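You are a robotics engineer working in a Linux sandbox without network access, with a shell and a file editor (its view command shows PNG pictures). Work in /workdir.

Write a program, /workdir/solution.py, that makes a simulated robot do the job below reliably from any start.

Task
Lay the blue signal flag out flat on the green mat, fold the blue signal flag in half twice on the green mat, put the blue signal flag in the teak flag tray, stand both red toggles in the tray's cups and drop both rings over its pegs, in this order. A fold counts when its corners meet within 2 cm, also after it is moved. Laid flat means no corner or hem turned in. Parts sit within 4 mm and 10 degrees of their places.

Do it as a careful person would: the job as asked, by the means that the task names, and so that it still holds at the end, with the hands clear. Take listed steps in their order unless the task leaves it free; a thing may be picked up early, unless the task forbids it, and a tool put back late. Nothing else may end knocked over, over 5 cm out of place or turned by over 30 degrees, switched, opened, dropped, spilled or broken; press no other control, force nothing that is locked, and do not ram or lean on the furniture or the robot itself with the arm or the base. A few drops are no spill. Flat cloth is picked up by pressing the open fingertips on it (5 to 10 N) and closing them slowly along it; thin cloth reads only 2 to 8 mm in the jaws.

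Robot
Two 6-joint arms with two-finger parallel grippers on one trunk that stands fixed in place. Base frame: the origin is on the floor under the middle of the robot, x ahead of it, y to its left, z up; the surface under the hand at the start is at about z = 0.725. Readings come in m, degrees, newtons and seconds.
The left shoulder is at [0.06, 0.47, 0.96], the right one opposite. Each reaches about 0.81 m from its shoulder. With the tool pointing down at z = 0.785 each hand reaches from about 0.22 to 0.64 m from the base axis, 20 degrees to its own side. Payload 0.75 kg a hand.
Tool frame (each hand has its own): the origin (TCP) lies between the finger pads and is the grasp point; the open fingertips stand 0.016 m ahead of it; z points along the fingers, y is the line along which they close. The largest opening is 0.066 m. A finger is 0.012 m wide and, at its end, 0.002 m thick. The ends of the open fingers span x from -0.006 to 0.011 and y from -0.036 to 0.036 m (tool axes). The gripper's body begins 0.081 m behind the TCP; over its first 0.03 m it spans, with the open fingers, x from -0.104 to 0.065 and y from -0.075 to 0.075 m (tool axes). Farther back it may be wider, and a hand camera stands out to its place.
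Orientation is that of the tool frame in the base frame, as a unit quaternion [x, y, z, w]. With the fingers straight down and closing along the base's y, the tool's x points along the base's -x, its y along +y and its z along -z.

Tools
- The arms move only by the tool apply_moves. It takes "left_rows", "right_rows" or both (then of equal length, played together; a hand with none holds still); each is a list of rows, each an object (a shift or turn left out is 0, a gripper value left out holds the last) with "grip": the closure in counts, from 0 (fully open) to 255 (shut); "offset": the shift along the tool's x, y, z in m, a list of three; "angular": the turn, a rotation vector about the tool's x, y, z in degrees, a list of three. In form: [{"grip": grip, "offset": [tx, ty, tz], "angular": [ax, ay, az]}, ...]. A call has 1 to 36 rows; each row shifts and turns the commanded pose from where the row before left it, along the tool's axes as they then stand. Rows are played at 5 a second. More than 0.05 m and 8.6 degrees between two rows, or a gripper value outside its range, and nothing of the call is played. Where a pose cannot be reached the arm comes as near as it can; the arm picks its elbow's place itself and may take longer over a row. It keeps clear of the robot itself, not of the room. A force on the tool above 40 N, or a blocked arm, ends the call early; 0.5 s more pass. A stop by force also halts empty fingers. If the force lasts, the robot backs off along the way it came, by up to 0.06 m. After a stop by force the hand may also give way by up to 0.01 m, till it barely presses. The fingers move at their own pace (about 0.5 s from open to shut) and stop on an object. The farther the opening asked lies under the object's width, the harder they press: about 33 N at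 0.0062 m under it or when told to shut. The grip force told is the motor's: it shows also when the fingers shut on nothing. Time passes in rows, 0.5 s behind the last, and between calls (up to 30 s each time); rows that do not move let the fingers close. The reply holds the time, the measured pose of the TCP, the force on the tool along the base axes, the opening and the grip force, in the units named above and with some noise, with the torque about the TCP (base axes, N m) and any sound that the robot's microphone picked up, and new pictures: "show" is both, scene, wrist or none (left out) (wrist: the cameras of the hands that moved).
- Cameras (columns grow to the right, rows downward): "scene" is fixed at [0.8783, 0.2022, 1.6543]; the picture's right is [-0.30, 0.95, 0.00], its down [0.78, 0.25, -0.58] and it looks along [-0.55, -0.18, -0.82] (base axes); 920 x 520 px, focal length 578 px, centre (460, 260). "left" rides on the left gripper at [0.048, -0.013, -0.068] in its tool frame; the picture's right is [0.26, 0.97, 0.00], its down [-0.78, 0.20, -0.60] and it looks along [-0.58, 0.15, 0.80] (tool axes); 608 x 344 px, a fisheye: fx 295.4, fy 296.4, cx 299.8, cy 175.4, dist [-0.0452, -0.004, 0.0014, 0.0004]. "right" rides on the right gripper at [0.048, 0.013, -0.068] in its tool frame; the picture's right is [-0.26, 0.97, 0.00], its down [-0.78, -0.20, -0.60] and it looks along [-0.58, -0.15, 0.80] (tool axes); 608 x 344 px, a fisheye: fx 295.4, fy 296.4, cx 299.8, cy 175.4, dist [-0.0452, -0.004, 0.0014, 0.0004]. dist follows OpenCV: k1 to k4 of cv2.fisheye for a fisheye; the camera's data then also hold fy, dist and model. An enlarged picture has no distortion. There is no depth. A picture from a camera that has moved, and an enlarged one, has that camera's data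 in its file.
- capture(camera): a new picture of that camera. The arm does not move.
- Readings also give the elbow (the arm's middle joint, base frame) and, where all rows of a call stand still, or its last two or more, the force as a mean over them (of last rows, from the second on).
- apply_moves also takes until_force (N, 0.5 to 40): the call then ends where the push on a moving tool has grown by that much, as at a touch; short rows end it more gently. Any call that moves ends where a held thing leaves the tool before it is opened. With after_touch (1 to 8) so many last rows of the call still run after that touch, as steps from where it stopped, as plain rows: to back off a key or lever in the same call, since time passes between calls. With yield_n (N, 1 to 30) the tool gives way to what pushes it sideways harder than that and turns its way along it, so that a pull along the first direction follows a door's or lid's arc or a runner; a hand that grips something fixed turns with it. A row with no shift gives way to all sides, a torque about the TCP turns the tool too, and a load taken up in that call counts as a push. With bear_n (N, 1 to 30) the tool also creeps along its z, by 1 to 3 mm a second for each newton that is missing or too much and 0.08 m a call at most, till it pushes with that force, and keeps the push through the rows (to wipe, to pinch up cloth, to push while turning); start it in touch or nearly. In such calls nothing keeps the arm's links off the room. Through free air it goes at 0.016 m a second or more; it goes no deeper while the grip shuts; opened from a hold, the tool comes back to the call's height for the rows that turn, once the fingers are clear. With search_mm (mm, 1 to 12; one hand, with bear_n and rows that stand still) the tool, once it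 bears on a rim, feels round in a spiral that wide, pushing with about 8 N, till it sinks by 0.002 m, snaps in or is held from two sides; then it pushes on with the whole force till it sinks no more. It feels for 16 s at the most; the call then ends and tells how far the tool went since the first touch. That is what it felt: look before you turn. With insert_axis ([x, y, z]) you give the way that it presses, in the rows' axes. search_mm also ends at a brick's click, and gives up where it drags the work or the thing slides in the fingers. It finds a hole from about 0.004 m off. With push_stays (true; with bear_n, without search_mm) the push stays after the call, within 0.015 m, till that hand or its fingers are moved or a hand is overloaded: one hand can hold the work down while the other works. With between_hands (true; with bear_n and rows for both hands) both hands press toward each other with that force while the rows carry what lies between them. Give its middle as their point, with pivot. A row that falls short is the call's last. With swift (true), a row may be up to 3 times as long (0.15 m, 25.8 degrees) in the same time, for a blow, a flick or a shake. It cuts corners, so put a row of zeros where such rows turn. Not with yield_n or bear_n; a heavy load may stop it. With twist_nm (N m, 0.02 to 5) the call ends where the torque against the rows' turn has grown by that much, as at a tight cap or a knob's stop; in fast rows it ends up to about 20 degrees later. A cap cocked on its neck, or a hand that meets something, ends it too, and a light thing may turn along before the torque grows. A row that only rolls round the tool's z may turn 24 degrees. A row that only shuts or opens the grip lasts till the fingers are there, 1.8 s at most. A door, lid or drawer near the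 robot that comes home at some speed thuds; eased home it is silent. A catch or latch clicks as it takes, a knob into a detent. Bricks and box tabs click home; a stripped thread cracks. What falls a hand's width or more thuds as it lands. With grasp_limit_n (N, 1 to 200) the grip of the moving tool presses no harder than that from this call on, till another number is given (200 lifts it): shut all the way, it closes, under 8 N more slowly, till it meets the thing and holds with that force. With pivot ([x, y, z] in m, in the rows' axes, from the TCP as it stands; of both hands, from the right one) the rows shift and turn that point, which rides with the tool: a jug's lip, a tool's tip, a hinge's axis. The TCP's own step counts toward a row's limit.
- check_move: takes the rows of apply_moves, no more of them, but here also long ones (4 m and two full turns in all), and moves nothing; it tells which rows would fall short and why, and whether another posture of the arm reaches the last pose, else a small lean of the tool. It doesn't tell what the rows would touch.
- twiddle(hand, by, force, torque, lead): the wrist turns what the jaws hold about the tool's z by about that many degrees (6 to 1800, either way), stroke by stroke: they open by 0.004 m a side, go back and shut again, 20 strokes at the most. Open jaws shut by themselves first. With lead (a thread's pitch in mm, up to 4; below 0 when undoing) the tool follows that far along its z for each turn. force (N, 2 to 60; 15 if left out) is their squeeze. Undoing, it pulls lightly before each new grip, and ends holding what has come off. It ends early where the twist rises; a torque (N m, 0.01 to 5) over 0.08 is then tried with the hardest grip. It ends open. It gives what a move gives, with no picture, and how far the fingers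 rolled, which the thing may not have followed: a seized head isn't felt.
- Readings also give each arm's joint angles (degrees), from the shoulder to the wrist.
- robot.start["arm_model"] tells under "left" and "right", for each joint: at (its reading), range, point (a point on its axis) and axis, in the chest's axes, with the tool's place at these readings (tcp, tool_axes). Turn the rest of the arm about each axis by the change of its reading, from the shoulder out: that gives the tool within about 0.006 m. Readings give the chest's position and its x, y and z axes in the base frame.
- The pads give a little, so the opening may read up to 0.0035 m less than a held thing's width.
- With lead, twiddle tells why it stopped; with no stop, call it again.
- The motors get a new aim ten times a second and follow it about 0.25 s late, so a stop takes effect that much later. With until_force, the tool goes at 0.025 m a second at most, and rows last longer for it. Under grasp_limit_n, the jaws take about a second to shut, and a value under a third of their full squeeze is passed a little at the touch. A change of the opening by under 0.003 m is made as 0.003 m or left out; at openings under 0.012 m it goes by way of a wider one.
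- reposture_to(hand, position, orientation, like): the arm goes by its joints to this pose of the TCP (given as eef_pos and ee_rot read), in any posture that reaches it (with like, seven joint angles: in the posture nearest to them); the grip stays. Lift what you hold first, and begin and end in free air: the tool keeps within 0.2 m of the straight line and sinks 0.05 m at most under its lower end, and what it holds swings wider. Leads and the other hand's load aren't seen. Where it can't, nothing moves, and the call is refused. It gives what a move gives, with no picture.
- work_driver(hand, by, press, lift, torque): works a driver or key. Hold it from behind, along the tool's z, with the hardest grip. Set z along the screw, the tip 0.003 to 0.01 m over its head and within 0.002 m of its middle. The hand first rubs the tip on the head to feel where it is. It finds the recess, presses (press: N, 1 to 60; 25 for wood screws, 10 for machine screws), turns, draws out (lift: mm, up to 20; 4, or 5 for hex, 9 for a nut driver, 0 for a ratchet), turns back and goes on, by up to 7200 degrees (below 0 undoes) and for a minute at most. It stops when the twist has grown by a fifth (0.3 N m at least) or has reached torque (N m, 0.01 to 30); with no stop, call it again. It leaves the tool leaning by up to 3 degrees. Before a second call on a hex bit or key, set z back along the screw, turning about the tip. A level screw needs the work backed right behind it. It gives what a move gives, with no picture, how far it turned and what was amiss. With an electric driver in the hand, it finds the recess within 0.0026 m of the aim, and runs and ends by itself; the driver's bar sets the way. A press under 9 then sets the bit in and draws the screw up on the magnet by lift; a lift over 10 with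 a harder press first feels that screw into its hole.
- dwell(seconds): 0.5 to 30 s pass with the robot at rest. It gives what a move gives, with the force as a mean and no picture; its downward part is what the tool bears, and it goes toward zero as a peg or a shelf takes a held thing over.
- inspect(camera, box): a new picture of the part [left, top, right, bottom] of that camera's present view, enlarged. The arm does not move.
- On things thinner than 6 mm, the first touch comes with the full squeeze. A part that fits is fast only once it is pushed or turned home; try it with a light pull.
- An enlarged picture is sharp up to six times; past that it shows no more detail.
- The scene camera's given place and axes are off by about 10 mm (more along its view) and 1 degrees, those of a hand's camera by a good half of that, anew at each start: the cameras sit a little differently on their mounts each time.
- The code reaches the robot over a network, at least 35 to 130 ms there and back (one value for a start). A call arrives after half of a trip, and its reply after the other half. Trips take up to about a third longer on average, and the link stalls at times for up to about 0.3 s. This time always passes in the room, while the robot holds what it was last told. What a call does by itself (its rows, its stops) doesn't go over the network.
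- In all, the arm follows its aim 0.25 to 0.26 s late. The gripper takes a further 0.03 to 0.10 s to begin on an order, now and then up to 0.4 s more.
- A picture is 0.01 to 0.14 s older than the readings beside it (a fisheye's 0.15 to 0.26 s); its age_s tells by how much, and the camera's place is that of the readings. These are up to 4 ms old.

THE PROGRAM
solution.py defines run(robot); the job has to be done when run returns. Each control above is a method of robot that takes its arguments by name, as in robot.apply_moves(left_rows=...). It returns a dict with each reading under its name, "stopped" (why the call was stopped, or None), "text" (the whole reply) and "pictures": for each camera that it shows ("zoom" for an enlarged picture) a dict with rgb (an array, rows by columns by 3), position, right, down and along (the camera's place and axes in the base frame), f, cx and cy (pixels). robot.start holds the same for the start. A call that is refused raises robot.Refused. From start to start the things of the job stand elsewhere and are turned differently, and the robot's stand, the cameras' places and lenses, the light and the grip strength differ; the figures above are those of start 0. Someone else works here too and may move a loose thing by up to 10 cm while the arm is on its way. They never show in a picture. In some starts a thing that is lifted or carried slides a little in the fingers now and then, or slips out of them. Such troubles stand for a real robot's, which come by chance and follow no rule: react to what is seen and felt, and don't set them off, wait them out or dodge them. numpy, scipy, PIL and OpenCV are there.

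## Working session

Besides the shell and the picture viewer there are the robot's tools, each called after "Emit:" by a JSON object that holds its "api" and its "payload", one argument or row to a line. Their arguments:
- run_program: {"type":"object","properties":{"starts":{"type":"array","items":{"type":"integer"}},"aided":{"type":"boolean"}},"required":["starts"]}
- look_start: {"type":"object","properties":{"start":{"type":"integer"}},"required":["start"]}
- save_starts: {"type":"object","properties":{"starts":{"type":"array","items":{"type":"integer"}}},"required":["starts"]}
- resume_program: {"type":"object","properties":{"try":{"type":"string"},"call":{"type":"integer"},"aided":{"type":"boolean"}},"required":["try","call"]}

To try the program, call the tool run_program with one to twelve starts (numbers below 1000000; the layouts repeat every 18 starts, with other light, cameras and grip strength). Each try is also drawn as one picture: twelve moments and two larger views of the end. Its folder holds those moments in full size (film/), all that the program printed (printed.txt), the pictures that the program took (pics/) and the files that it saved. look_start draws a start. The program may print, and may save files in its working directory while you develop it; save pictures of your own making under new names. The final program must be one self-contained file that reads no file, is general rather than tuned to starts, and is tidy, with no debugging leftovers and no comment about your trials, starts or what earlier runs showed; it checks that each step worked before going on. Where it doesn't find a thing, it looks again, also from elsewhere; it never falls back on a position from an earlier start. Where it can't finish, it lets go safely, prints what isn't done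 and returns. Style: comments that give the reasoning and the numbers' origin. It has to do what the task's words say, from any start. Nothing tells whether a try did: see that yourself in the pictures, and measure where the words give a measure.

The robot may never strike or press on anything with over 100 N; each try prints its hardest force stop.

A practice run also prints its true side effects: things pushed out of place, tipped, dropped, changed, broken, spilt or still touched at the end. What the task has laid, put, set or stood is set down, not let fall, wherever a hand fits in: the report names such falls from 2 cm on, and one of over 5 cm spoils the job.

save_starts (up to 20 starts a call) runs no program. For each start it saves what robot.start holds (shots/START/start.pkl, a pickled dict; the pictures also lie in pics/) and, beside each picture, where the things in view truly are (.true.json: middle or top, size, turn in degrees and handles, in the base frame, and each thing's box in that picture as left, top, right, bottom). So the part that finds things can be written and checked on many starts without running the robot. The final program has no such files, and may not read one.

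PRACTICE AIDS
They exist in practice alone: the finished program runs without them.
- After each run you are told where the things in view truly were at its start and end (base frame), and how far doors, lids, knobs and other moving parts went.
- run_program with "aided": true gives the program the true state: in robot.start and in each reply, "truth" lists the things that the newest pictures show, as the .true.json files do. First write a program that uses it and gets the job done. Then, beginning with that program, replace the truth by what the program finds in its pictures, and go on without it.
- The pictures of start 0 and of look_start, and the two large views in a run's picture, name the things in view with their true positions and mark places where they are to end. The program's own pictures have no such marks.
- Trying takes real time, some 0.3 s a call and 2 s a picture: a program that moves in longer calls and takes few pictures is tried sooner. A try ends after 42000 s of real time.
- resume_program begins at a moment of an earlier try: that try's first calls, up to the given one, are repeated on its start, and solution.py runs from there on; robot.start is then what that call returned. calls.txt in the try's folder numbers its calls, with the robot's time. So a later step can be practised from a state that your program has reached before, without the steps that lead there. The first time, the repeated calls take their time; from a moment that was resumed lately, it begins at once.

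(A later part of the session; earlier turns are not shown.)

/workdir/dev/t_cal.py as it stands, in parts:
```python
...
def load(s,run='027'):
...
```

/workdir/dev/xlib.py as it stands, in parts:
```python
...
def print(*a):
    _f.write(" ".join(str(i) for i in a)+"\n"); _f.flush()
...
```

```bash
cd /workdir && cat dev/ycommon.py dev/y7.py dev/devtools.py
```

```text
def intool(rig, tag, arm, ids):
    C = true_corners(rig)
    log('   T', tag, *[f"{i}:{mm(apply(inverse(arm.pose), C[i]) - [0, 0, TIP])}" for i in ids])

def pairs(rig, tag):
    rig.look(rig.scene) if not rig.reply.get('truth') else None
    C = true_corners(rig); f = truth(rig)[0]
    log(f"P {tag:7s} t{rig.reply['t']:.0f} L short/in/z", mm([C[0,0]-C[3,0], C[0,1]-C[3,1]]), mm(C[[0,3],2]-TABLE), 'R', mm([C[1,0]-C[2,0], C[2,1]-C[1,1]]), mm(C[[1,2],2]-TABLE), 'at', mm(C[0,:2]), mm(C[1,:2]), f['lies_open'], f['top_z'])

def fold1(rig, corners, place, final):
    arms = left, right = rig.arms
    o, goals = TUNE['open1'], {}
    for arm, a, b in ((left, 0, 3), (right, 1, 2)):
        along = unit(corners[b].point - corners[a].point); inward = -arm.side * np.cross(UP, along)
        goals[arm] = tips_at((corners[a].point + corners[b].point) / 2 + inward * 0.016 + along * TUNE['bias'], attitude(bearing(inward), 5))
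    rig.travel(lifted(goals, 0.04), 0.05, jaws={a: o for a in arms})
    press(rig, goals, TUNE['f1'], {a: o for a in arms}, 0.0012, 0.01); pinch(rig, goals, TUNE['f1'], o)
    rig.look(rig.scene); C = true_corners(rig)
    log('PINCH', *[f"{a.name[0]} w{a.width*1000:.1f} aim {mm(tips_of(a.pose)-tips_of(goals[a]))} d {mm([tips_of(a.pose)[0]-C[i,0], C[3-i,0]-tips_of(a.pose)[0]])}" for i, a in enumerate(arms)])
    if min(a.width for a in arms) < 0.0005: raise Trouble('no pinch')
    span = min(np.linalg.norm(tips_of(left.pose) - tips_of(right.pose)) + 0.003, FLAG[1] - 0.034)
    l = (FLAG[0] - o) / 2; D = l + TUNE['run']; e = final + 0.03
    def hands(x, h, tilt):
        return {a: tips_at([x, place[1] + a.side * span / 2, TABLE + h], tilted(attitude(-a.side * 90, 5), -AHEAD, tilt)) for a in arms}
    def path(P): return {a: [p[a] for p in P] for a in arms}
    x0 = np.mean([tips_of(a.pose)[0] for a in arms])
    rig.run({a: [a.joints] for a in arms}, push={a: -UP for a in arms})
    rig.move(path([lifted({a: a.pose for a in arms}, 0.03), hands(x0, l + 0.03, 0), hands(e + D, l + 0.03, 25)]), 0.12, rest=3)
    P = [hands(e + D * (1 - s), h, t) for s, h, t in ((0.38, l - 0.005, 22), (0.745, 0.51 * l, 18), (0.89, 0.33 * l, 14), (0.97, 0.025, 10), (1, 0.014, 6))]
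    rig.run({a: a.line(p, [1] * len(p)) for a, p in path(P).items()}, swift=True, free=False)
    log('   plat', mm([platform_gap(a.pose) for a in arms]), rig.reply['stopped'] or '')
    end = hands(final, 0.006, -22)
    rig.move(end, 0.06)
    rig.hold(arms, 2, jaws={a: 0.014 for a in arms})
    rig.move({a: shifted(T, -T[:3, 2] * 0.04) for a, T in end.items()}, 0.08, show='wrist'); pairs(rig, 'free')
    return {a: Corner([final + l - 0.011, place[1] + a.side * FLAG[1] / 2], -AHEAD, -a.side * LEFT) for a in arms}

def toe_at(point, R):
    return frame(R, np.asarray(point, float) - R @ [0.0085, 0, TIP])

def far_hem(rig, arm, point, tag):
    view = rig.look(arm); dbg('keep', rig, tag, view)
    dbg('keep', rig, tag + 'z', rig.close_up(arm, view, [point + [x, y, 0] for x in (-0.03, 0.015) for y in (-0.04, 0.04)]))
    hem = Border(view, point, 0.06, 0.0005).hem(point - LEFT * 0.05, LEFT, AHEAD, 0.1, 0.015)
    return None if hem is None else hem[0] + hem[1] * 0.05

def shape(rig, tag):
    C = true_corners(rig); f = truth(rig)[0]; D = np.linalg.norm(C[:, None] - C, axis=2) * 1000; m = C.mean(0) * [1, 1, 0] + TABLE * UP
    log(f"Q {tag:7s} t{rig.reply['t']:.0f} MAX {D.max():.0f} at {mm(m[:2])} {mm(C - m)} open {f['lies_open']} top {f['top_z']}".replace(', ', ','), *[f"w{a.width*1000:.1f}" for a in rig.arms], (rig.reply['stopped'] or '')[:60])

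def least(values, good):
    for v in values:
        if good(v): break
    return v

def pat(rig, corners):
    for ids in ((0, 1), (3, 2)):
        goals = {}
        for arm, i in zip(rig.arms, ids):
            p = corners[i].spot(0.009, 0.009); out = arm.outward(p)
            goals[arm] = tips_at(p, attitude(out, least(range(0, 45, 3), lambda l: arm.stretch(tips_at(p + UP * 0.04, attitude(out, l))) < REACH - 0.01)))
        rig.travel(lifted(goals, 0.03), 0.04, jaws={a: 0.004 for a in goals})
        rig.move({a: resting(T) for a, T in goals.items()}, 0.05, push={a: -5 * UP for a in goals}, rest=1); let_up(rig, list(goals))
    rig.look(rig.scene); rig.hold(rig.arms, 1, show='scene'); log('   pat', mm(true_corners(rig)[:, 2] - TABLE))

def aimed(rig, arm, T, force, opening, clear):
    aim = T
    for attempt in range(3):
        press(rig, {arm: aim}, force, {arm: opening}, 0.0012, clear)
        miss = (tips_of(arm.pose) - tips_of(T)) * [1, 1, 0]; log('   miss', arm.name[0], (miss[:2] * 1000).round(1))
        if attempt == 2 or np.abs(miss).max() < 0.0032: return
        aim = shifted(aim, -0.6 * miss); rig.run({arm: [arm.joints] * 2}, push={arm: -UP}); rig.move({arm: shifted(arm.pose, UP * 0.008)}, 0.04)

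def fold2(rig, far):
    near = rig.left if far is rig.right else rig.right; arms = [near, far]; o = 0.044; mode = TUNE['mode']; o2 = TUNE['o2']
    C = true_corners(rig); y = C[:, 1].mean() - 0.001
    N = tips_at([C[:, 0].mean() - 0.141 + TUNE['depth'], y, TABLE], attitude(0, TUNE['lean']))
    rig.travel({far: lookout(far, at([C[:, 0].mean() - 0.06, y], TABLE), 0.33, -far.side * 70, 35)}, 0.08, jaws={far: JAW}); rig.travel({near: shifted(N, UP * 0.05)}, 0.08, jaws={near: o}, rest=2)
    log('   gap watch', mm(hand_gap(far.pose, N))); dbg('wrist', rig, 'edge', near)
    aimed(rig, near, N, TUNE['f2'], o, 0.022); dbg('wrist', rig, 'edgedown', near)
    pinch(rig, {near: N}, TUNE['f2'], o); rig.hold([near], 1, show='both'); dbg('wrist', rig, 'nshut', near); dbg('wrist', rig, 'nshut', far); shape(rig, 'near')
    if near.width < 0.0005: raise Trouble('no near pinch')
    C = true_corners(rig); A, B = (C[0] + C[3]) / 2, (C[1] + C[2]) / 2; out = unit(np.cross(A - B, UP))
    hem = at((A + B) / 2 + out * np.sqrt(max(0, 0.189 ** 2 - np.sum((A - B) ** 2) / 4)), TABLE) - LEFT * 0.001
    def far_pose(hem, lean):
        R = attitude(-far.side * mode, lean); way = unit(R[:, 1] * [1, 1, 0]) * -np.sign(R[0, 1])
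        return dipped(tips_at(hem + AHEAD * (0.005 + way[0] * o2 / 2), R), -way, 0.0006, o2), way
    lf = least(range(0, 30, 2), lambda l: far.stretch(shifted(far_pose(hem, l)[0], UP * 0.04)) < REACH - 0.004); F, way = far_pose(hem, lf)
    p = tips_of(near.pose); leaning = lambda l: resting(tips_at(at(p, TABLE + 0.002), attitude(0, l)))
    ln = least(range(TUNE['lean'], 46, 2), lambda l: hand_gap(leaning(l), shifted(F, way * o2 / 2)) > 0.014)
    rig.run({near: [near.joints]}, push={near: -UP}); rig.move({near: leaning(ln)}, 0.05)
    rig.travel({far: shifted(F, UP * 0.04)}, 0.1, jaws={far: o2}, rest=2)
    view = rig.look(far); dbg('keep', rig, 'hem', view); P = Border(view, hem, 0.05, 0.0005); P = P.points[(P.normals[:, 0] > 0.8) & (np.abs(P.points[:, 1] - hem[1]) < 0.025)]
    log('   hem', mm(hem[:2]), None if len(P) < 10 else mm(np.median(P[:, 0]) + 0.002 - hem[0]), 'leans', ln, lf, 'gap', mm(hand_gap(near.pose, F)), 'plat', mm(platform_gap(near.pose)))
    if len(P) >= 10: hem[0] = np.median(P[:, 0]) + 0.002; F, way = far_pose(hem, lf)
    aimed(rig, far, F, TUNE['f2'], o2, 0.012); stroke(rig, {far: F}, TUNE['f2'], {far: [[o2]]}); dbg('wrist', rig, 'down', far)
    rig.move({far: tips_at(tips_of(far.pose) + way * (o2 - 0.004) / 2, F[:3, :3])}, 0.014, push={far: -TUNE['f2'] * UP}, jaws={far: 0}, rest=2, show='wrist')
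    dbg('wrist', rig, 'shut', far); shape(rig, 'pinched')
    if far.width < 0.0005: raise Trouble('no far pinch')
    mid = (tips_of(near.pose) + tips_of(far.pose)) / 2
    rel = {a: shifted(a.pose, -mid) for a in arms}
    d = tips_of(far.pose) - tips_of(near.pose); skew = bearing(d); log('   span', mm(d))
    rel = {a: shifted(T, unit(tips_of(T)) * TUNE['pull'] / 2) for a, T in rel.items()}
    s = far.side; l = (FLAG[1] - o) / 2; final = TUNE['final']; e = final + 0.02; D = l + TUNE['run2']
    def pair(x, y, h, yaw, tilt):
        P = frame(tilted(turn(UP * np.radians(s * yaw - skew * yaw / 90)), -AHEAD, tilt), [x, y, TABLE + h]); return {a: P @ rel[a] for a in arms}
    def path(P): return {a: [p[a] for p in P] for a in arms}
    rig.run({a: [a.joints] for a in arms}, push={a: -UP for a in arms})
    rig.move(path([pair(mid[0], mid[1], 0.03, 0, 0), pair(mid[0] - 0.01, mid[1], 0.09, 0, 0)]), 0.1, rest=1, show='both'); shape(rig, 'half'); snap2(rig, 'half', mid)
    top = l + 0.035
    rig.move(path([pair(mid[0] - 0.02, s * 0.04, top, 10, 0), pair(0.42, s * 0.05, top, 45, 0), pair(0.47, s * 0.06, top, 90, 10), pair(e + D, s * 0.065, top, 90, 30)]), 0.12, rest=3, show='wrist'); shape(rig, 'hang'); snap2(rig, 'hang', [e + D, s * 0.06, 0])
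    y1 = s * 0.04
    P = [pair(e + D * (1 - u), s * 0.065 + (y1 - s * 0.065) * u * 0.5, h, 90, t) for u, h, t in ((0.38, l - 0.005, 25), (0.745, 0.51 * l, 20), (0.89, 0.33 * l, 15), (0.97, 0.03, 10), (1, 0.016, 6))]
    rig.run({a: a.line(p, [1] * len(p)) for a, p in path(P).items()}, swift=True, free=False)
    end = pair(final, (y1 + s * 0.065) / 2, 0.008, 90, 0)
    rig.move(end, 0.06, show='wrist'); shape(rig, 'laid'); log('   plat', mm([platform_gap(a.pose) for a in arms]))
    rig.hold(arms, 2, jaws={a: 0.016 for a in arms})
    rig.move({a: shifted(T, -T[:3, 2] * 0.05) for a, T in end.items()}, 0.08)
    rig.travel({rig.left: resting_place(rig.left), rig.right: shifted(rig.right.pose, UP * 0.03 - LEFT * 0.03)}, 0.08)
    c = at([final + 0.06, (y1 + s * 0.065) / 2], TABLE)
    v = rig.peer({rig.right: lookout(rig.right, c, 0.26, 0)}, jaws={rig.right: JAW})[rig.right]; shape(rig, 'FOLD2'); dbg('keep', rig, 'FOLD2', v)
    dbg('keep', rig, 'FOLD2z', rig.close_up(rig.right, v, [c + [x, y, 0] for x in (-0.12, 0.14) for y in (-0.1, 0.1)]))
    return c

def snap2(rig, tag, c):
    if 'sv' not in DEV: DEV['sv'] = rig.look(rig.scene)
    dbg('keep', rig, tag, rig.close_up(rig.scene, DEV['sv'], [[c[0] + x, c[1] + y, TABLE + z] for x in (-0.1, 0.1) for y in (-0.18, 0.18) for z in (0, 0.2)]))

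def stow(rig, keeper, c):
    arm = rig.right; C = true_corners(rig); apex = C[:, 0].mean() - 0.184; o = TUNE['o3']; tray = keeper.tray
    lean = 0 if c[1] < 0 else -15
    T = dipped(tips_at([apex - 0.012 + o / 2, c[1] + TUNE['y3'], TABLE], attitude(-90, lean)), -AHEAD, 0.0007, o)
    rig.travel({arm: shifted(T, UP * 0.06)}, 0.06, jaws={arm: o})
    press(rig, {arm: T}, 6.0, {arm: o}, 0.002, 0.03); stroke(rig, {arm: T}, 6.0, {arm: [[o]]}); dbg('wrist', rig, '3down', arm)
    E = tips_at(tips_of(arm.pose) + AHEAD * (o - 0.005) / 2, T[:3, :3])
    rig.move({arm: E}, 0.016, push={arm: -6.0 * UP}, jaws={arm: 0}, rest=2, show='wrist'); shape(rig, 'scooped'); dbg('wrist', rig, '3shut', arm)
    rig.run({arm: [arm.joints]}, push={arm: -UP}); h = TUNE['carry']
    def hand(left, height, tilt):
        return tips_at(tray.world(Tray.INSIDE * [1, 0, 0] + [TUNE['y3'] * -1, left, height]), tilted(attitude(tray.yaw, 0), -tray.pose[:3, 1], tilt))
    first = shifted(E, UP * 0.04); second = between(first, hand(0.16, h, 20), 0.5); second[2, 3] = TABLE + h + TIP
    rig.move({arm: [first, second, hand(0.16, h, 20), hand(0.06, max(0.055, h * 0.7), 20), hand(-0.075, 0.035, 5), hand(-0.075, 0.016, 0)]}, 0.1, show='wrist'); shape(rig, 'in')
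    rig.hold([arm], 2, jaws={arm: 0.024})
    v = rig.peer({arm: lookout(arm, tray.world([-0.03, 0, 0]), 0.28, tray.yaw, -5)}, jaws={arm: JAW})[arm]; dbg('keep', rig, 'TRAY', v); shape(rig, 'TRAY')

@guarded
def run(robot):
    rig,mat=begin(robot); k=ORDER.index(START); m=k%3
    TUNE.update(open1=0.044,f1=9.0,run=0.1,bias=0.0035,mode=[45,58,35][m],o2=[0.04,0.036,0.044][m],depth=[0.022,0.032][k%2],lean=[8,30][k%2],f2=9.0,run2=0.08,pull=[0.0,0.008][k//6],
                o3=[0.064,0.05][k//2%2],y3=0,carry=[0.06,0.12][k//3%2],final=max(0.30,mat.place[0]-MAT[0]/2+0.04))
    log('mode',*[f'{a}={b}' for a,b in TUNE.items()][4:])
    place=choose_place(rig,mat); log('place',place,mat.place); far=rig.right if mat.place[1]<0.02 else rig.left
    keeper=TrayKeeper(rig)
    if rig.reply['t']<1:
        rig.travel({arm: resting_place(arm) for arm in rig.arms})
        place=choose_place(rig,mat); y0=np.clip(far.side*0.035,mat.place[1]-0.037,mat.place[1]+0.037)
        keeper.find(); keeper.make_room(0.32,min(place[1],y0)-FLAG[1]/2-0.012)
        corners=lay_flat(rig,mat,place)
        log('   pat', mm(true_corners(rig)[:, 2] - TABLE)); pat(rig,corners)
        ends=fold1(rig,corners,[place[0],y0],0.33)
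    else: keeper.find()
    pairs(rig,'FOLD1')
    if np.ptp(true_corners(rig)[:,0])>0.04: raise Trouble('fold 1')
    c=fold2(rig,far)
    if np.ptp(true_corners(rig),axis=0).max()<0.07: stow(rig,keeper,c)
ORDER=[216,217,218,219,220,221,222,223,224,228,230,232]
import pickle, os, time, traceback
np.set_printoptions(suppress=True,linewidth=200,precision=4)
_f=open("log.txt","w")
def log(*a):
    _f.write(" ".join(str(i) for i in a)+"\n"); _f.flush()
def thing(r,name): return [t for t in r.get('truth',[]) if t['name']==name]
def logflag(rig,tag=''):
    f=thing(rig.reply,'blue signal flag')
    if f: f=f[0]; log('   flag',tag,f['own_corners'],'open',f['lies_open'],'top',f['top_z'])
    return f
def logarm(rig,tag,goals=None):
    for a in goals or rig.arms:
        log(f"{tag:9s}{a.name[0]} t{rig.reply['t']:.1f} tip",tips_of(a.pose).round(4),'err',((tips_of(a.pose)-tips_of(goals[a]))*1000).round(1) if goals else '','F',a.force,'w',a.width,rig.reply[a.name+'_grasp_force'],rig.reply['stopped'] or '')
def save_cal(rig,mat,name='cal.pkl'):
    pickle.dump(dict(bal=[c.balance for c in [rig.scene]+rig.arms],fingers=[a.fingers for a in rig.arms],mat=mat.place,scene=rig.scene.mount,arms={a.name:(a.offsets,a.mount,a.command,a.grip) for a in rig.arms}),open(name,'wb'))
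def load_cal(rig,name,cmd=False):
    d=pickle.load(open(name,'rb')); rig.scene.mount=d['scene']
    for c,b in zip([rig.scene]+rig.arms,d['bal']): c.balance=b
    for a,f in zip(rig.arms,d['fingers']): a.fingers=f
    for a in rig.arms:
        a.offsets,a.mount=d['arms'][a.name][:2]
        if cmd: a.command,a.grip=d['arms'][a.name][2:]
    return Mat(*d['mat'])

_n=[0]
def snap(rig,tag,c=(0.42,0.02),half=0.26,z=TABLE):
    P=rig.scene_view.pixels(np.array([[c[0]+a*half*0.8,c[1]+b*half,z] for a in(-1,1) for b in(-1,1)]))
    v=rig.look(rig.scene,np.r_[np.maximum(P.min(0),0),np.minimum(P.max(0),[919,519])])
    keep(v,tag); return v
def keep(v,tag):
    _n[0]+=1; cv2.imwrite(f's{_n[0]:02d}_{tag}.jpg',np.clip(v.rgb[...,::-1],0,255).astype(np.uint8))
START=int(os.getcwd().split('start')[-1].split('_')[0])
VIEWS=[]; DEV=dict(off=np.zeros(2))
def pack(v): return dict(rgb=np.clip(v.rgb,0,255).astype(np.uint8),focal=v.focal,centre=v.centre,dist=v.dist,pose=v.pose,who=v.owner.name,tool=getattr(v.owner,'pose',None),width=getattr(v.owner,'width',None))
def mm(x): return (np.asarray(x)*1000).round().astype(int).tolist()
def truth(rig,name='blue signal flag'):
    if rig.reply.get('truth'): DEV['truth']=rig.reply['truth']
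    return [t for t in DEV.get('truth',[]) if t['name']==name]
def true_corners(rig):
    f=truth(rig); return np.array(f[0]['own_corners'])+np.r_[DEV['off'],0] if f else None
def dbg(kind,*a):
    if kind=='log': return log('  ',*a)
    if kind=='reach':
        e=np.linalg.norm(tips_of(a[0].chain(a[2])[0])-tips_of(a[1]))
        if e>0.002: log('   UNREACHED',a[0].name,mm(e),mm(tips_of(a[1])),np.degrees(a[2]).round())
        return
    rig=a[0]; t=f"t{rig.reply['t']:.0f}"
    if kind=='state':
        C=true_corners(rig); s=''
        if C is not None:
            f=truth(rig)[0]; D=np.linalg.norm(C[:,None]-C,axis=2)*1000
            s=f"C {mm(C-UP*TABLE)} d03 {D[0,3]:.0f} d12 {D[1,2]:.0f} MAX {D.max():.0f} open {f['lies_open']} top {f['top_z']}".replace(', ',',')
        log(f"S {a[1]:8s}",t,*[f"{x.name[0]}{mm(tips_of(x.pose)-UP*TABLE)}w{x.width*1000:.1f}".replace(', ',',') for x in a[2]],s,(rig.reply['stopped'] or '')[:50])
    elif kind=='stroke': log('     stroke',*[f"{x.name[0]} {np.degrees(np.arcsin(x.pose[2,1])-a[2][x]):.2f} z{(tips_of(x.pose)[2]-TABLE)*1000:.1f} F{x.force[2]:.0f} w{x.width*1000:.1f} |" for x in a[1]],(rig.reply['stopped'] or '')[:50])
    elif kind=='keep':
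        truth(rig)
        for v in a[2:]: keep(v,a[1]+v.owner.name[0]); VIEWS.append((a[1],pack(v),DEV.get('truth'),DEV['off']))
    elif kind=='zoom': dbg('keep',rig,a[1],rig.look(a[2],(120,0,480,220)))
    elif kind=='wrist': dbg('keep',rig,a[1],rig.look(a[2]))
    elif kind=='corners':
        C=true_corners(rig)
        log('   V',a[1],*[None if c is None else mm((c.point-(0 if C is None else C[i]))[:2]) for i,c in enumerate(a[2])])
    elif kind=='upper':
        C=true_corners(rig); arm,c,g=a[1:]; i=0 if c.inward[1]<0 else 1
        log('   V upper',arm.name[0],None if g is None else mm(g),'' if C is None else f"true {mm([(C[3-i]-c.point)@c.along,(C[3-i]-c.point)@c.inward])} corner err {mm((c.point-C[i])[:2])}")
    elif kind=='tray':
        T=truth(rig,'teak flag tray'); log('   V tray',t,mm(a[1].place[:2]),round(a[1].yaw,1),'' if not T else f"err {mm(a[1].place[:2]-T[0]['centre'][:2]-DEV['off'])} {a[1].yaw-T[0]['yaw']-90:.1f}")
    elif kind=='arm': x=a[2]; log(f"   A {a[1]:8s}",t,x.name[0],((tips_of(x.pose)-UP*TABLE)*1000).round(1),f"w{x.width*1000:.1f}",'F',x.force,(rig.reply['stopped'] or '')[:60],*a[3:])
    elif kind in globals(): globals()[kind](*a)
def begin(robot):
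    """fresh start or resumed try"""
    path=f'/workdir/dev/cal/{START}.pkl'
    if robot.start['t']>1:
        s0=pickle.load(open('/workdir/shots/0/start.pkl','rb'))
        for k in ('arm_model','chest axes','chest position'): robot.start.setdefault(k,s0[k])
    rig=Rig(robot)
    if os.path.exists(path) and (robot.start['t']>1 or DEV.get('cached',True)):
        mat=load_cal(rig,path)
        for x in rig.arms: x.grip=255*(1-x.width/JAW)
    else:
        mat=calibrate(rig); save_cal(rig,mat)
    import json
    T=json.load(open(f'/workdir/shots/{START%18}/pics/000_scene.true.json'))['things']
    DEV['off']=mat.place[:2]-[t for t in T if t['name']=='green mat'][0]['top'][:2]
    return rig,mat
def guarded(f):
    def run(robot):
        try: f(robot)
        except Trouble as e: log('TROUBLE',e); print('TROUBLE',e)
        except Exception: log(traceback.format_exc()); print('CRASH')
        finally: pickle.dump(VIEWS,open('views.pkl','wb'))
    return run
```

```bash
cd /workdir && ls runs | tail -30 | tr '\n' ' '; echo; for d in runs/033_*; do echo $d; grep -E "^mode|^Q (near|pinched|hang|FOLD2)|TROUBLE" $d/log.txt | cut -c1-200; done 2>/dev/null | head -70; ls runs/034_start223
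```

```text
032_start222 032_start223 032_start224 032_start228 032_start230 032_start232 033_start216 033_start217 033_start218 033_start219 033_start220 033_start221 033_start222 033_start223 033_start224 033_start228 033_start230 033_start232 034_start216 034_start217 034_start218 034_start219 034_start220 034_start221 034_start222 034_start223 034_start224 034_start228 034_start230 034_start232 
runs/033_start216
mode mode=0 bias=0.008 o2=0 f2=9.0 run2=0.09 o3=0.064 y3=0 carry=0.06 final=0.3
TROUBLE fold 1
runs/033_start217
mode mode=45 bias=0.004 o2=0.04 f2=9.0 run2=0.06 o3=0.064 y3=0 carry=0.12 final=0.31140376100480327
Q pinched t94 MAX 313 at [484,-28] [[1,157,3],[9,-149,0],[0,-156,0],[-10,148,14]] open 0.39 top 0.753 w0.0 w1.7 
Q hang    t103 MAX 96 at [602,-215] [[26,-30,117],[-28,16,90],[-46,4,100],[48,11,116]] open 0.12 top 0.943 w0.0 w1.7 
Q FOLD2   t119 MAX 65 at [438,-180] [[12,-28,3],[-3,35,0],[-19,7,0],[9,-15,12]] open 0.23 top 0.756 w16.0 w65.8 
runs/033_start218
mode mode=0 bias=0.01 o2=0 f2=9.0 run2=0.09 o3=0.05 y3=0 carry=0.06 final=0.3
Q pinched t90 MAX 320 at [475,39] [[8,154,2],[13,-150,0],[-4,-162,0],[-16,158,14]] open 0.45 top 0.749 w2.0 w0.0 
Q hang    t99 MAX 84 at [562,218] [[-4,13,99],[6,4,97],[40,-1,74],[-42,-17,79]] open 0.12 top 0.944 w1.8 w0.0 
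Q FOLD2   t112 MAX 32 at [424,220] [[-11,11,0],[-8,3,2],[14,-9,2],[4,-4,0]] open 0.25 top 0.756 w15.5 w66.0 
runs/033_start219
mode mode=90 bias=0.004 o2=0.036 f2=9.0 run2=0.06 o3=0.05 y3=0 carry=0.12 final=0.3
Q pinched t105 MAX 352 at [458,-53] [[24,175,3],[-24,-174,0],[-22,-173,0],[22,171,11]] open 0.44 top 0.745 w0.0 w1.5 
Q hang    t114 MAX 130 at [503,-117] [[37,-12,2],[-32,-32,0],[-32,-14,43],[27,57,74]] open 0.2 top 0.941 w0.0 w1.5 
Q FOLD2   t126 MAX 114 at [457,-107] [[62,-16,1],[-6,-40,0],[-37,-8,3],[-18,64,1]] open 0.29 top 0.766 w16.1 w66.0 
runs/033_start220
mode mode=45 bias=0.004 o2=0.04 f2=9.0 run2=0.09 o3=0.064 y3=0 carry=0.06 final=0.3
Q pinched t86 MAX 313 at [462,-26] [[-17,154,2],[15,-156,0],[23,-148,0],[-21,150,11]] open 0.4 top 0.754 w0.0 w1.8 
Q hang    t96 MAX 95 at [611,-215] [[19,-21,114],[-13,18,68],[-49,2,90],[43,2,112]] open 0.12 top 0.945 w0.0 w1.8 
Q FOLD2   t109 MAX 63 at [424,-188] [[-9,-24,4],[20,32,1],[-4,9,0],[-9,-19,12]] open 0.23 top 0.763 w16.0 w66.0 
runs/033_start221
mode mode=0 bias=0.01 o2=0 f2=9.0 run2=0.06 o3=0.064 y3=0 carry=0.12 final=0.3
Q pinched t86 MAX 322 at [477,-35] [[15,153,3],[7,-152,0],[-12,-162,0],[-10,160,14]] open 0.44 top 0.754 w0.0 w0.0 
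Q hang    t95 MAX 327 at [474,-37] [[17,158,3],[6,-156,0],[-14,-164,0],[-9,163,14]] open 0.44 top 0.753 w0.0 w0.0 
Q FOLD2   t108 MAX 327 at [474,-37] [[17,158,3],[6,-156,0],[-14,-164,0],[-9,163,14]] open 0.44 top 0.753 w16.0 w65.9 
runs/033_start222
mode mode=90 bias=0.004 o2=0.036 f2=9.0 run2=0.09 o3=0.05 y3=0 carry=0.06 final=0.3
Q pinched t105 MAX 351 at [457,-39] [[6,178,3],[-8,-173,0],[-7,-173,0],[8,169,15]] open 0.4 top 0.744 w0.0 w1.5 
Q hang    t114 MAX 221 at [574,-147] [[94,-76,0],[-85,53,0],[31,-45,64],[-39,69,87]] open 0.19 top 0.946 w0.0 w1.5 
Q FOLD2   t125 MAX 221 at [455,-133] [[93,-79,0],[-8,32,0],[-30,-37,2],[-56,84,11]] open 0.32 top 0.759 w16.0 w65.7 
runs/033_start223
mode mode=0 bias=0.008 o2=0 f2=9.0 run2=0.06 o3=0.05 y3=0 carry=0.12 final=0.3
Q pinched t83 MAX 325 at [475,24] [[25,152,3],[-1,-159,0],[-18,-159,1],[-6,166,14]] open 0.44 top 0.751 w1.8 w0.0 
Q hang    t92 MAX 56 at [615,206] [[14,10,107],[4,1,93],[12,-22,68],[-30,10,73]] open 0.1 top 0.944 w1.6 w0.0 
Q FOLD2   t105 MAX 48 at [430,208] [[-21,20,0],[6,-5,1],[8,-18,4],[7,3,0]] open 0.26 top 0.75 w16.4 w65.6 
runs/033_start224
mode mode=0 bias=0.01 o2=0 f2=9.0 run2=0.09 o3=0.064 y3=-0.03 carry=0.06 final=0.3
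Q pinched t92 MAX 314 at [481,-31] [[11,153,3],[11,-152,0],[-6,-157,0],[-15,157,12]] open 0.45 top 0.764 w0.0 w2.0 
Q hang    t102 MAX 61 at [612,-227] [[5,-14,91],[0,-2,97],[-28,-3,52],[23,19,78]] open 0.12 top 0.939 w0.0 w1.8 
Q FOLD2   t119 MAX 36 at [427,-219] [[-5,-13,4],[-18,-1,0],[17,5,5],[7,9,12]] open 0.24 top 0.765 w16.0 w65.5 
runs/033_start228
mode mode=90 bias=0.004 o2=0.036 f2=9.0 run2=0.06 o3=0.064 y3=-0.03 carry=0.12 final=0.3
Q pinched t94 MAX 349 at [459,72] [[2,173,3],[-5,-176,0],[4,-167,0],[0,169,15]] open 0.42 top 0.745 w1.6 w0.0 
Q hang    t104 MAX 256 at [556,111] [[-49,115,2],[19,-132,0],[19,60,32],[12,-44,72]] open 0.24 top 0.928 w1.4 w0.0 
Q FOLD2   t116 MAX 270 at [444,106] [[-19,131,2],[39,-133,0],[8,53,6],[-28,-52,5]] open 0.28 top 0.771 w15.8 w66.0 
runs/033_start230
mode mode=0 bias=0.008 o2=0 f2=9.0 run2=0.09 o3=0.05 y3=-0.03 carry=0.06 final=0.31403143166059466
Q pinched t106 MAX 335 at [461,-60] [[18,158,2],[-17,-156,0],[-3,-168,0],[2,166,13]] open 0.42 top 0.758 w0.0 w0.0 
Q hang    t116 MAX 337 at [461,-60] [[18,158,3],[-17,-157,0],[-3,-169,0],[2,168,13]] open 0.42 top 0.761 w0.0 w0.0 
Q FOLD2   t128 MAX 337 at [461,-59] [[18,159,3],[-17,-157,0],[-3,-169,0],[2,168,13]] open 0.42 top 0.76 w16.3 w66.0 
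runs/033_start232
mode mode=45 bias=0.004 o2=0.04 f2=9.0 run2=0.06 o3=0.05 y3=-0.03 carry=0.12 final=0.3
TROUBLE the flag does not lie flat
calls.txt
film
film.png
log.txt
pics
printed.txt
s01_trayr.jpg
s02_trayr.jpg
s03_sidesl.jpg
s04_sidesr.jpg
s05_sidesl.jpg
s06_sidesr.jpg
s07_edger.jpg
s08_edgedownr.jpg
s09_nshutr.jpg
s10_nshutl.jpg
s11_heml.jpg
s12_downl.jpg
s13_shutl.jpg
s14_halfs.jpg
s15_hangs.jpg
s16_FOLD2r.jpg
s17_FOLD2zr.jpg
s18_3downr.jpg
s19_3shutr.jpg
s20_TRAYr.jpg
solution.py
views.pkl
```

```bash
cd /workdir && python3 -c "
import json
T=json.load(open('shots/0/pics/000_scene.true.json'))
for t in T['things']:
    if 'flag' in t['name'] and 'blue' in t['name']: print(t)
"; cat dev/mont.py; cat dev/dry6.py; cat dev/fake.py | head -80
```

```text
{'name': 'blue signal flag', 'centre': [0.416, 0.02, 0.732], 'corners': [[0.566, 0.097, 0.725], [0.277, 0.141, 0.725], [0.268, -0.113, 0.736], [0.568, -0.105, 0.725]], 'top_z': 0.755, 'own_corners': [[0.277, 0.141, 0.725], [0.268, -0.113, 0.736], [0.568, -0.105, 0.725], [0.572, 0.09, 0.727]], 'lies_open': 0.63, 'box': [342, 249, 524, 425]}
import sys, cv2, numpy as np
def mont(ims, cols=2, w=None, out='/workdir/dev/m.png', labels=None):
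    ims=[cv2.imread(i) if isinstance(i,str) else i for i in ims]
    w=w or max(i.shape[1] for i in ims)
    ims=[cv2.resize(i,(w,int(i.shape[0]*w/i.shape[1])),interpolation=cv2.INTER_AREA if w<i.shape[1] else cv2.INTER_CUBIC) for i in ims]
    if labels:
        for i,l in zip(ims,labels): cv2.putText(i,str(l),(4,16),0,0.5,(0,0,0),3); cv2.putText(i,str(l),(4,16),0,0.5,(0,255,255),1)
    rows=[]
    for k in range(0,len(ims),cols):
        r=ims[k:k+cols]; h=max(i.shape[0] for i in r)
        r=[np.pad(i,((0,h-i.shape[0]),(0,0),(0,0))) for i in r]
        r+= [np.zeros_like(r[0])]*(cols-len(r))
        rows.append(np.hstack(r))
    cv2.imwrite(out,np.vstack(rows))
if __name__=='__main__':
    import os
    mont(sys.argv[3:],int(sys.argv[1]),int(sys.argv[2]),labels=[os.path.basename(a)[:-4] for a in sys.argv[3:]])
import sys,os; st=int(sys.argv[1]); d=f'/tmp/fake_start{st}'; os.makedirs(d,exist_ok=True); os.chdir(d); sys.path[:0]=['/workdir','/workdir/dev']
import solution as S, numpy as np
from fake import Fake
f=Fake(st); f.S=S; f.arms={h:S.Arm(h,f.start) for h in('left','right')}
for a in f.arms.values(): a.felt=0
f.start['stopped']=f.r['stopped']=None
S.STIFFNESS=S.STIFFNESS*1e4; S.STICTION=S.STICTION*1e-3; S.bear=lambda *a:None
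y=float(sys.argv[2]); C=[np.array([[0.45,y+0.189,0.725],[0.45,y-0.189,0.725],[0.442,y-0.189,0.725],[0.442,y+0.189,0.725]])]
S.true_corners=lambda rig:C[0]
S.lay_flat=lambda *a:S.corners_from([S.at([0.42+w[0]*0.15,y+w[1]*0.189],0.725) for w in S.DIAGONALS])
class K:
    def __init__(s,r): s.tray=S.Tray([0.4,-0.43,0.2])
    def find(s): pass
    def make_room(s,*a): pass
S.TrayKeeper=K; f1=S.fold1; f2=S.fold2
def fold1(*a):
    try: f1(*a)
    except S.Trouble: pass
S.fold1=fold1
def fold2(*a):
    c=f2(*a); C[0]=np.array([[0.46,c[1],0.725]]*4); return c
S.fold2=fold2
S.Arm.width=property(lambda s:0.002,lambda s,v:None)
S.run(f); print(open('log.txt').read())
"""A kinematic stand-in for syntax/reach checks: replays pictures, moves perfectly."""
import pickle,sys,os,numpy as np,json
from scipy.spatial.transform import Rotation as Rot
class Fake:
    class Refused(Exception): pass
    def __init__(s,start):
        s.start=pickle.load(open(f'/workdir/shots/{start}/start.pkl','rb')); s.start['truth']=json.load(open(f'/workdir/shots/{start}/pics/000_scene.true.json'))['things']; s.r=dict(s.start)
    def apply_moves(s,**k):
        r=dict(s.r)
        for h in('left','right'):
            p=np.array(r[h+'_eef_pos']);R=Rot.from_quat(r[h+'_ee_rot']);rows=k.get(h+'_rows',[]); assert len(rows)<=36
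            for w in rows:
                assert np.linalg.norm(w['offset'])<=0.05*(3 if k.get('swift') else 1) and np.linalg.norm(w['angular'])<=8.6*(3 if k.get('swift') else 1) and 0<=w.get('grip',0)<=255,w
                p=p+R.apply(w['offset']);R=R*Rot.from_rotvec(w['angular'],degrees=True); r['t']+=0.2/len([x for x in k if x.endswith('rows')])
                a=s.arms[h]; q,ok=a.solve(s.S.frame(R.as_matrix(),p),np.radians(r[h+'_joint angles'])[a.real]); 
                if not ok: print('unreachable',h,p)
                J=np.zeros(7);J[a.real]=np.degrees(q);r[h+'_joint angles']=J
                if 'grip' in w: r[h+'_grip_width']=0.066*(1-w['grip']/255)
            r[h+'_eef_pos']=p;r[h+'_ee_rot']=R.as_quat(); r[h+'_ft_force']=[0,0,s.arms[h].felt]
        r['t']+=0.5; s.r=r; return r
    def capture(s,camera): return s.r
    def inspect(s,camera,box): return {'pictures':{'zoom':s.start['pictures'][camera]}}
if __name__=='__main__':
    st=int(sys.argv[1]); d=f'/tmp/fake_start{st}'; os.makedirs(d,exist_ok=True); os.chdir(d); sys.path.insert(0,'/workdir')
    import solution as S
    f=Fake(st%18); f.S=S; f.arms={h:S.Arm(h,f.start) for h in('left','right')}
    for a in f.arms.values(): a.felt=0
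    S.STIFFNESS=S.STIFFNESS*1e4; S.STICTION=S.STICTION*1e-3; S.bear=lambda *a:None
    def cal(rig):
        for a in rig.arms: a.fingers=None
        return S.Mat(*f.start['truth'][1]['top'][:2],0)
    S.FAKE=True; S.calibrate=cal; S.load_cal=lambda rig,*a,**k: cal(rig); S.run(f); print('t',f.r['t'])
```

```bash
cd /workdir && python3 dev/mont.py 3 520 runs/034_start223/s07* runs/034_start223/s08* runs/034_start223/s09* runs/034_start223/s10* runs/034_start223/s14* runs/034_start223/s17* runs/033_start218/*FOLD2z* runs/033_start224/*FOLD2z* runs/034_start219/s10*
```

```text
(no output)
```

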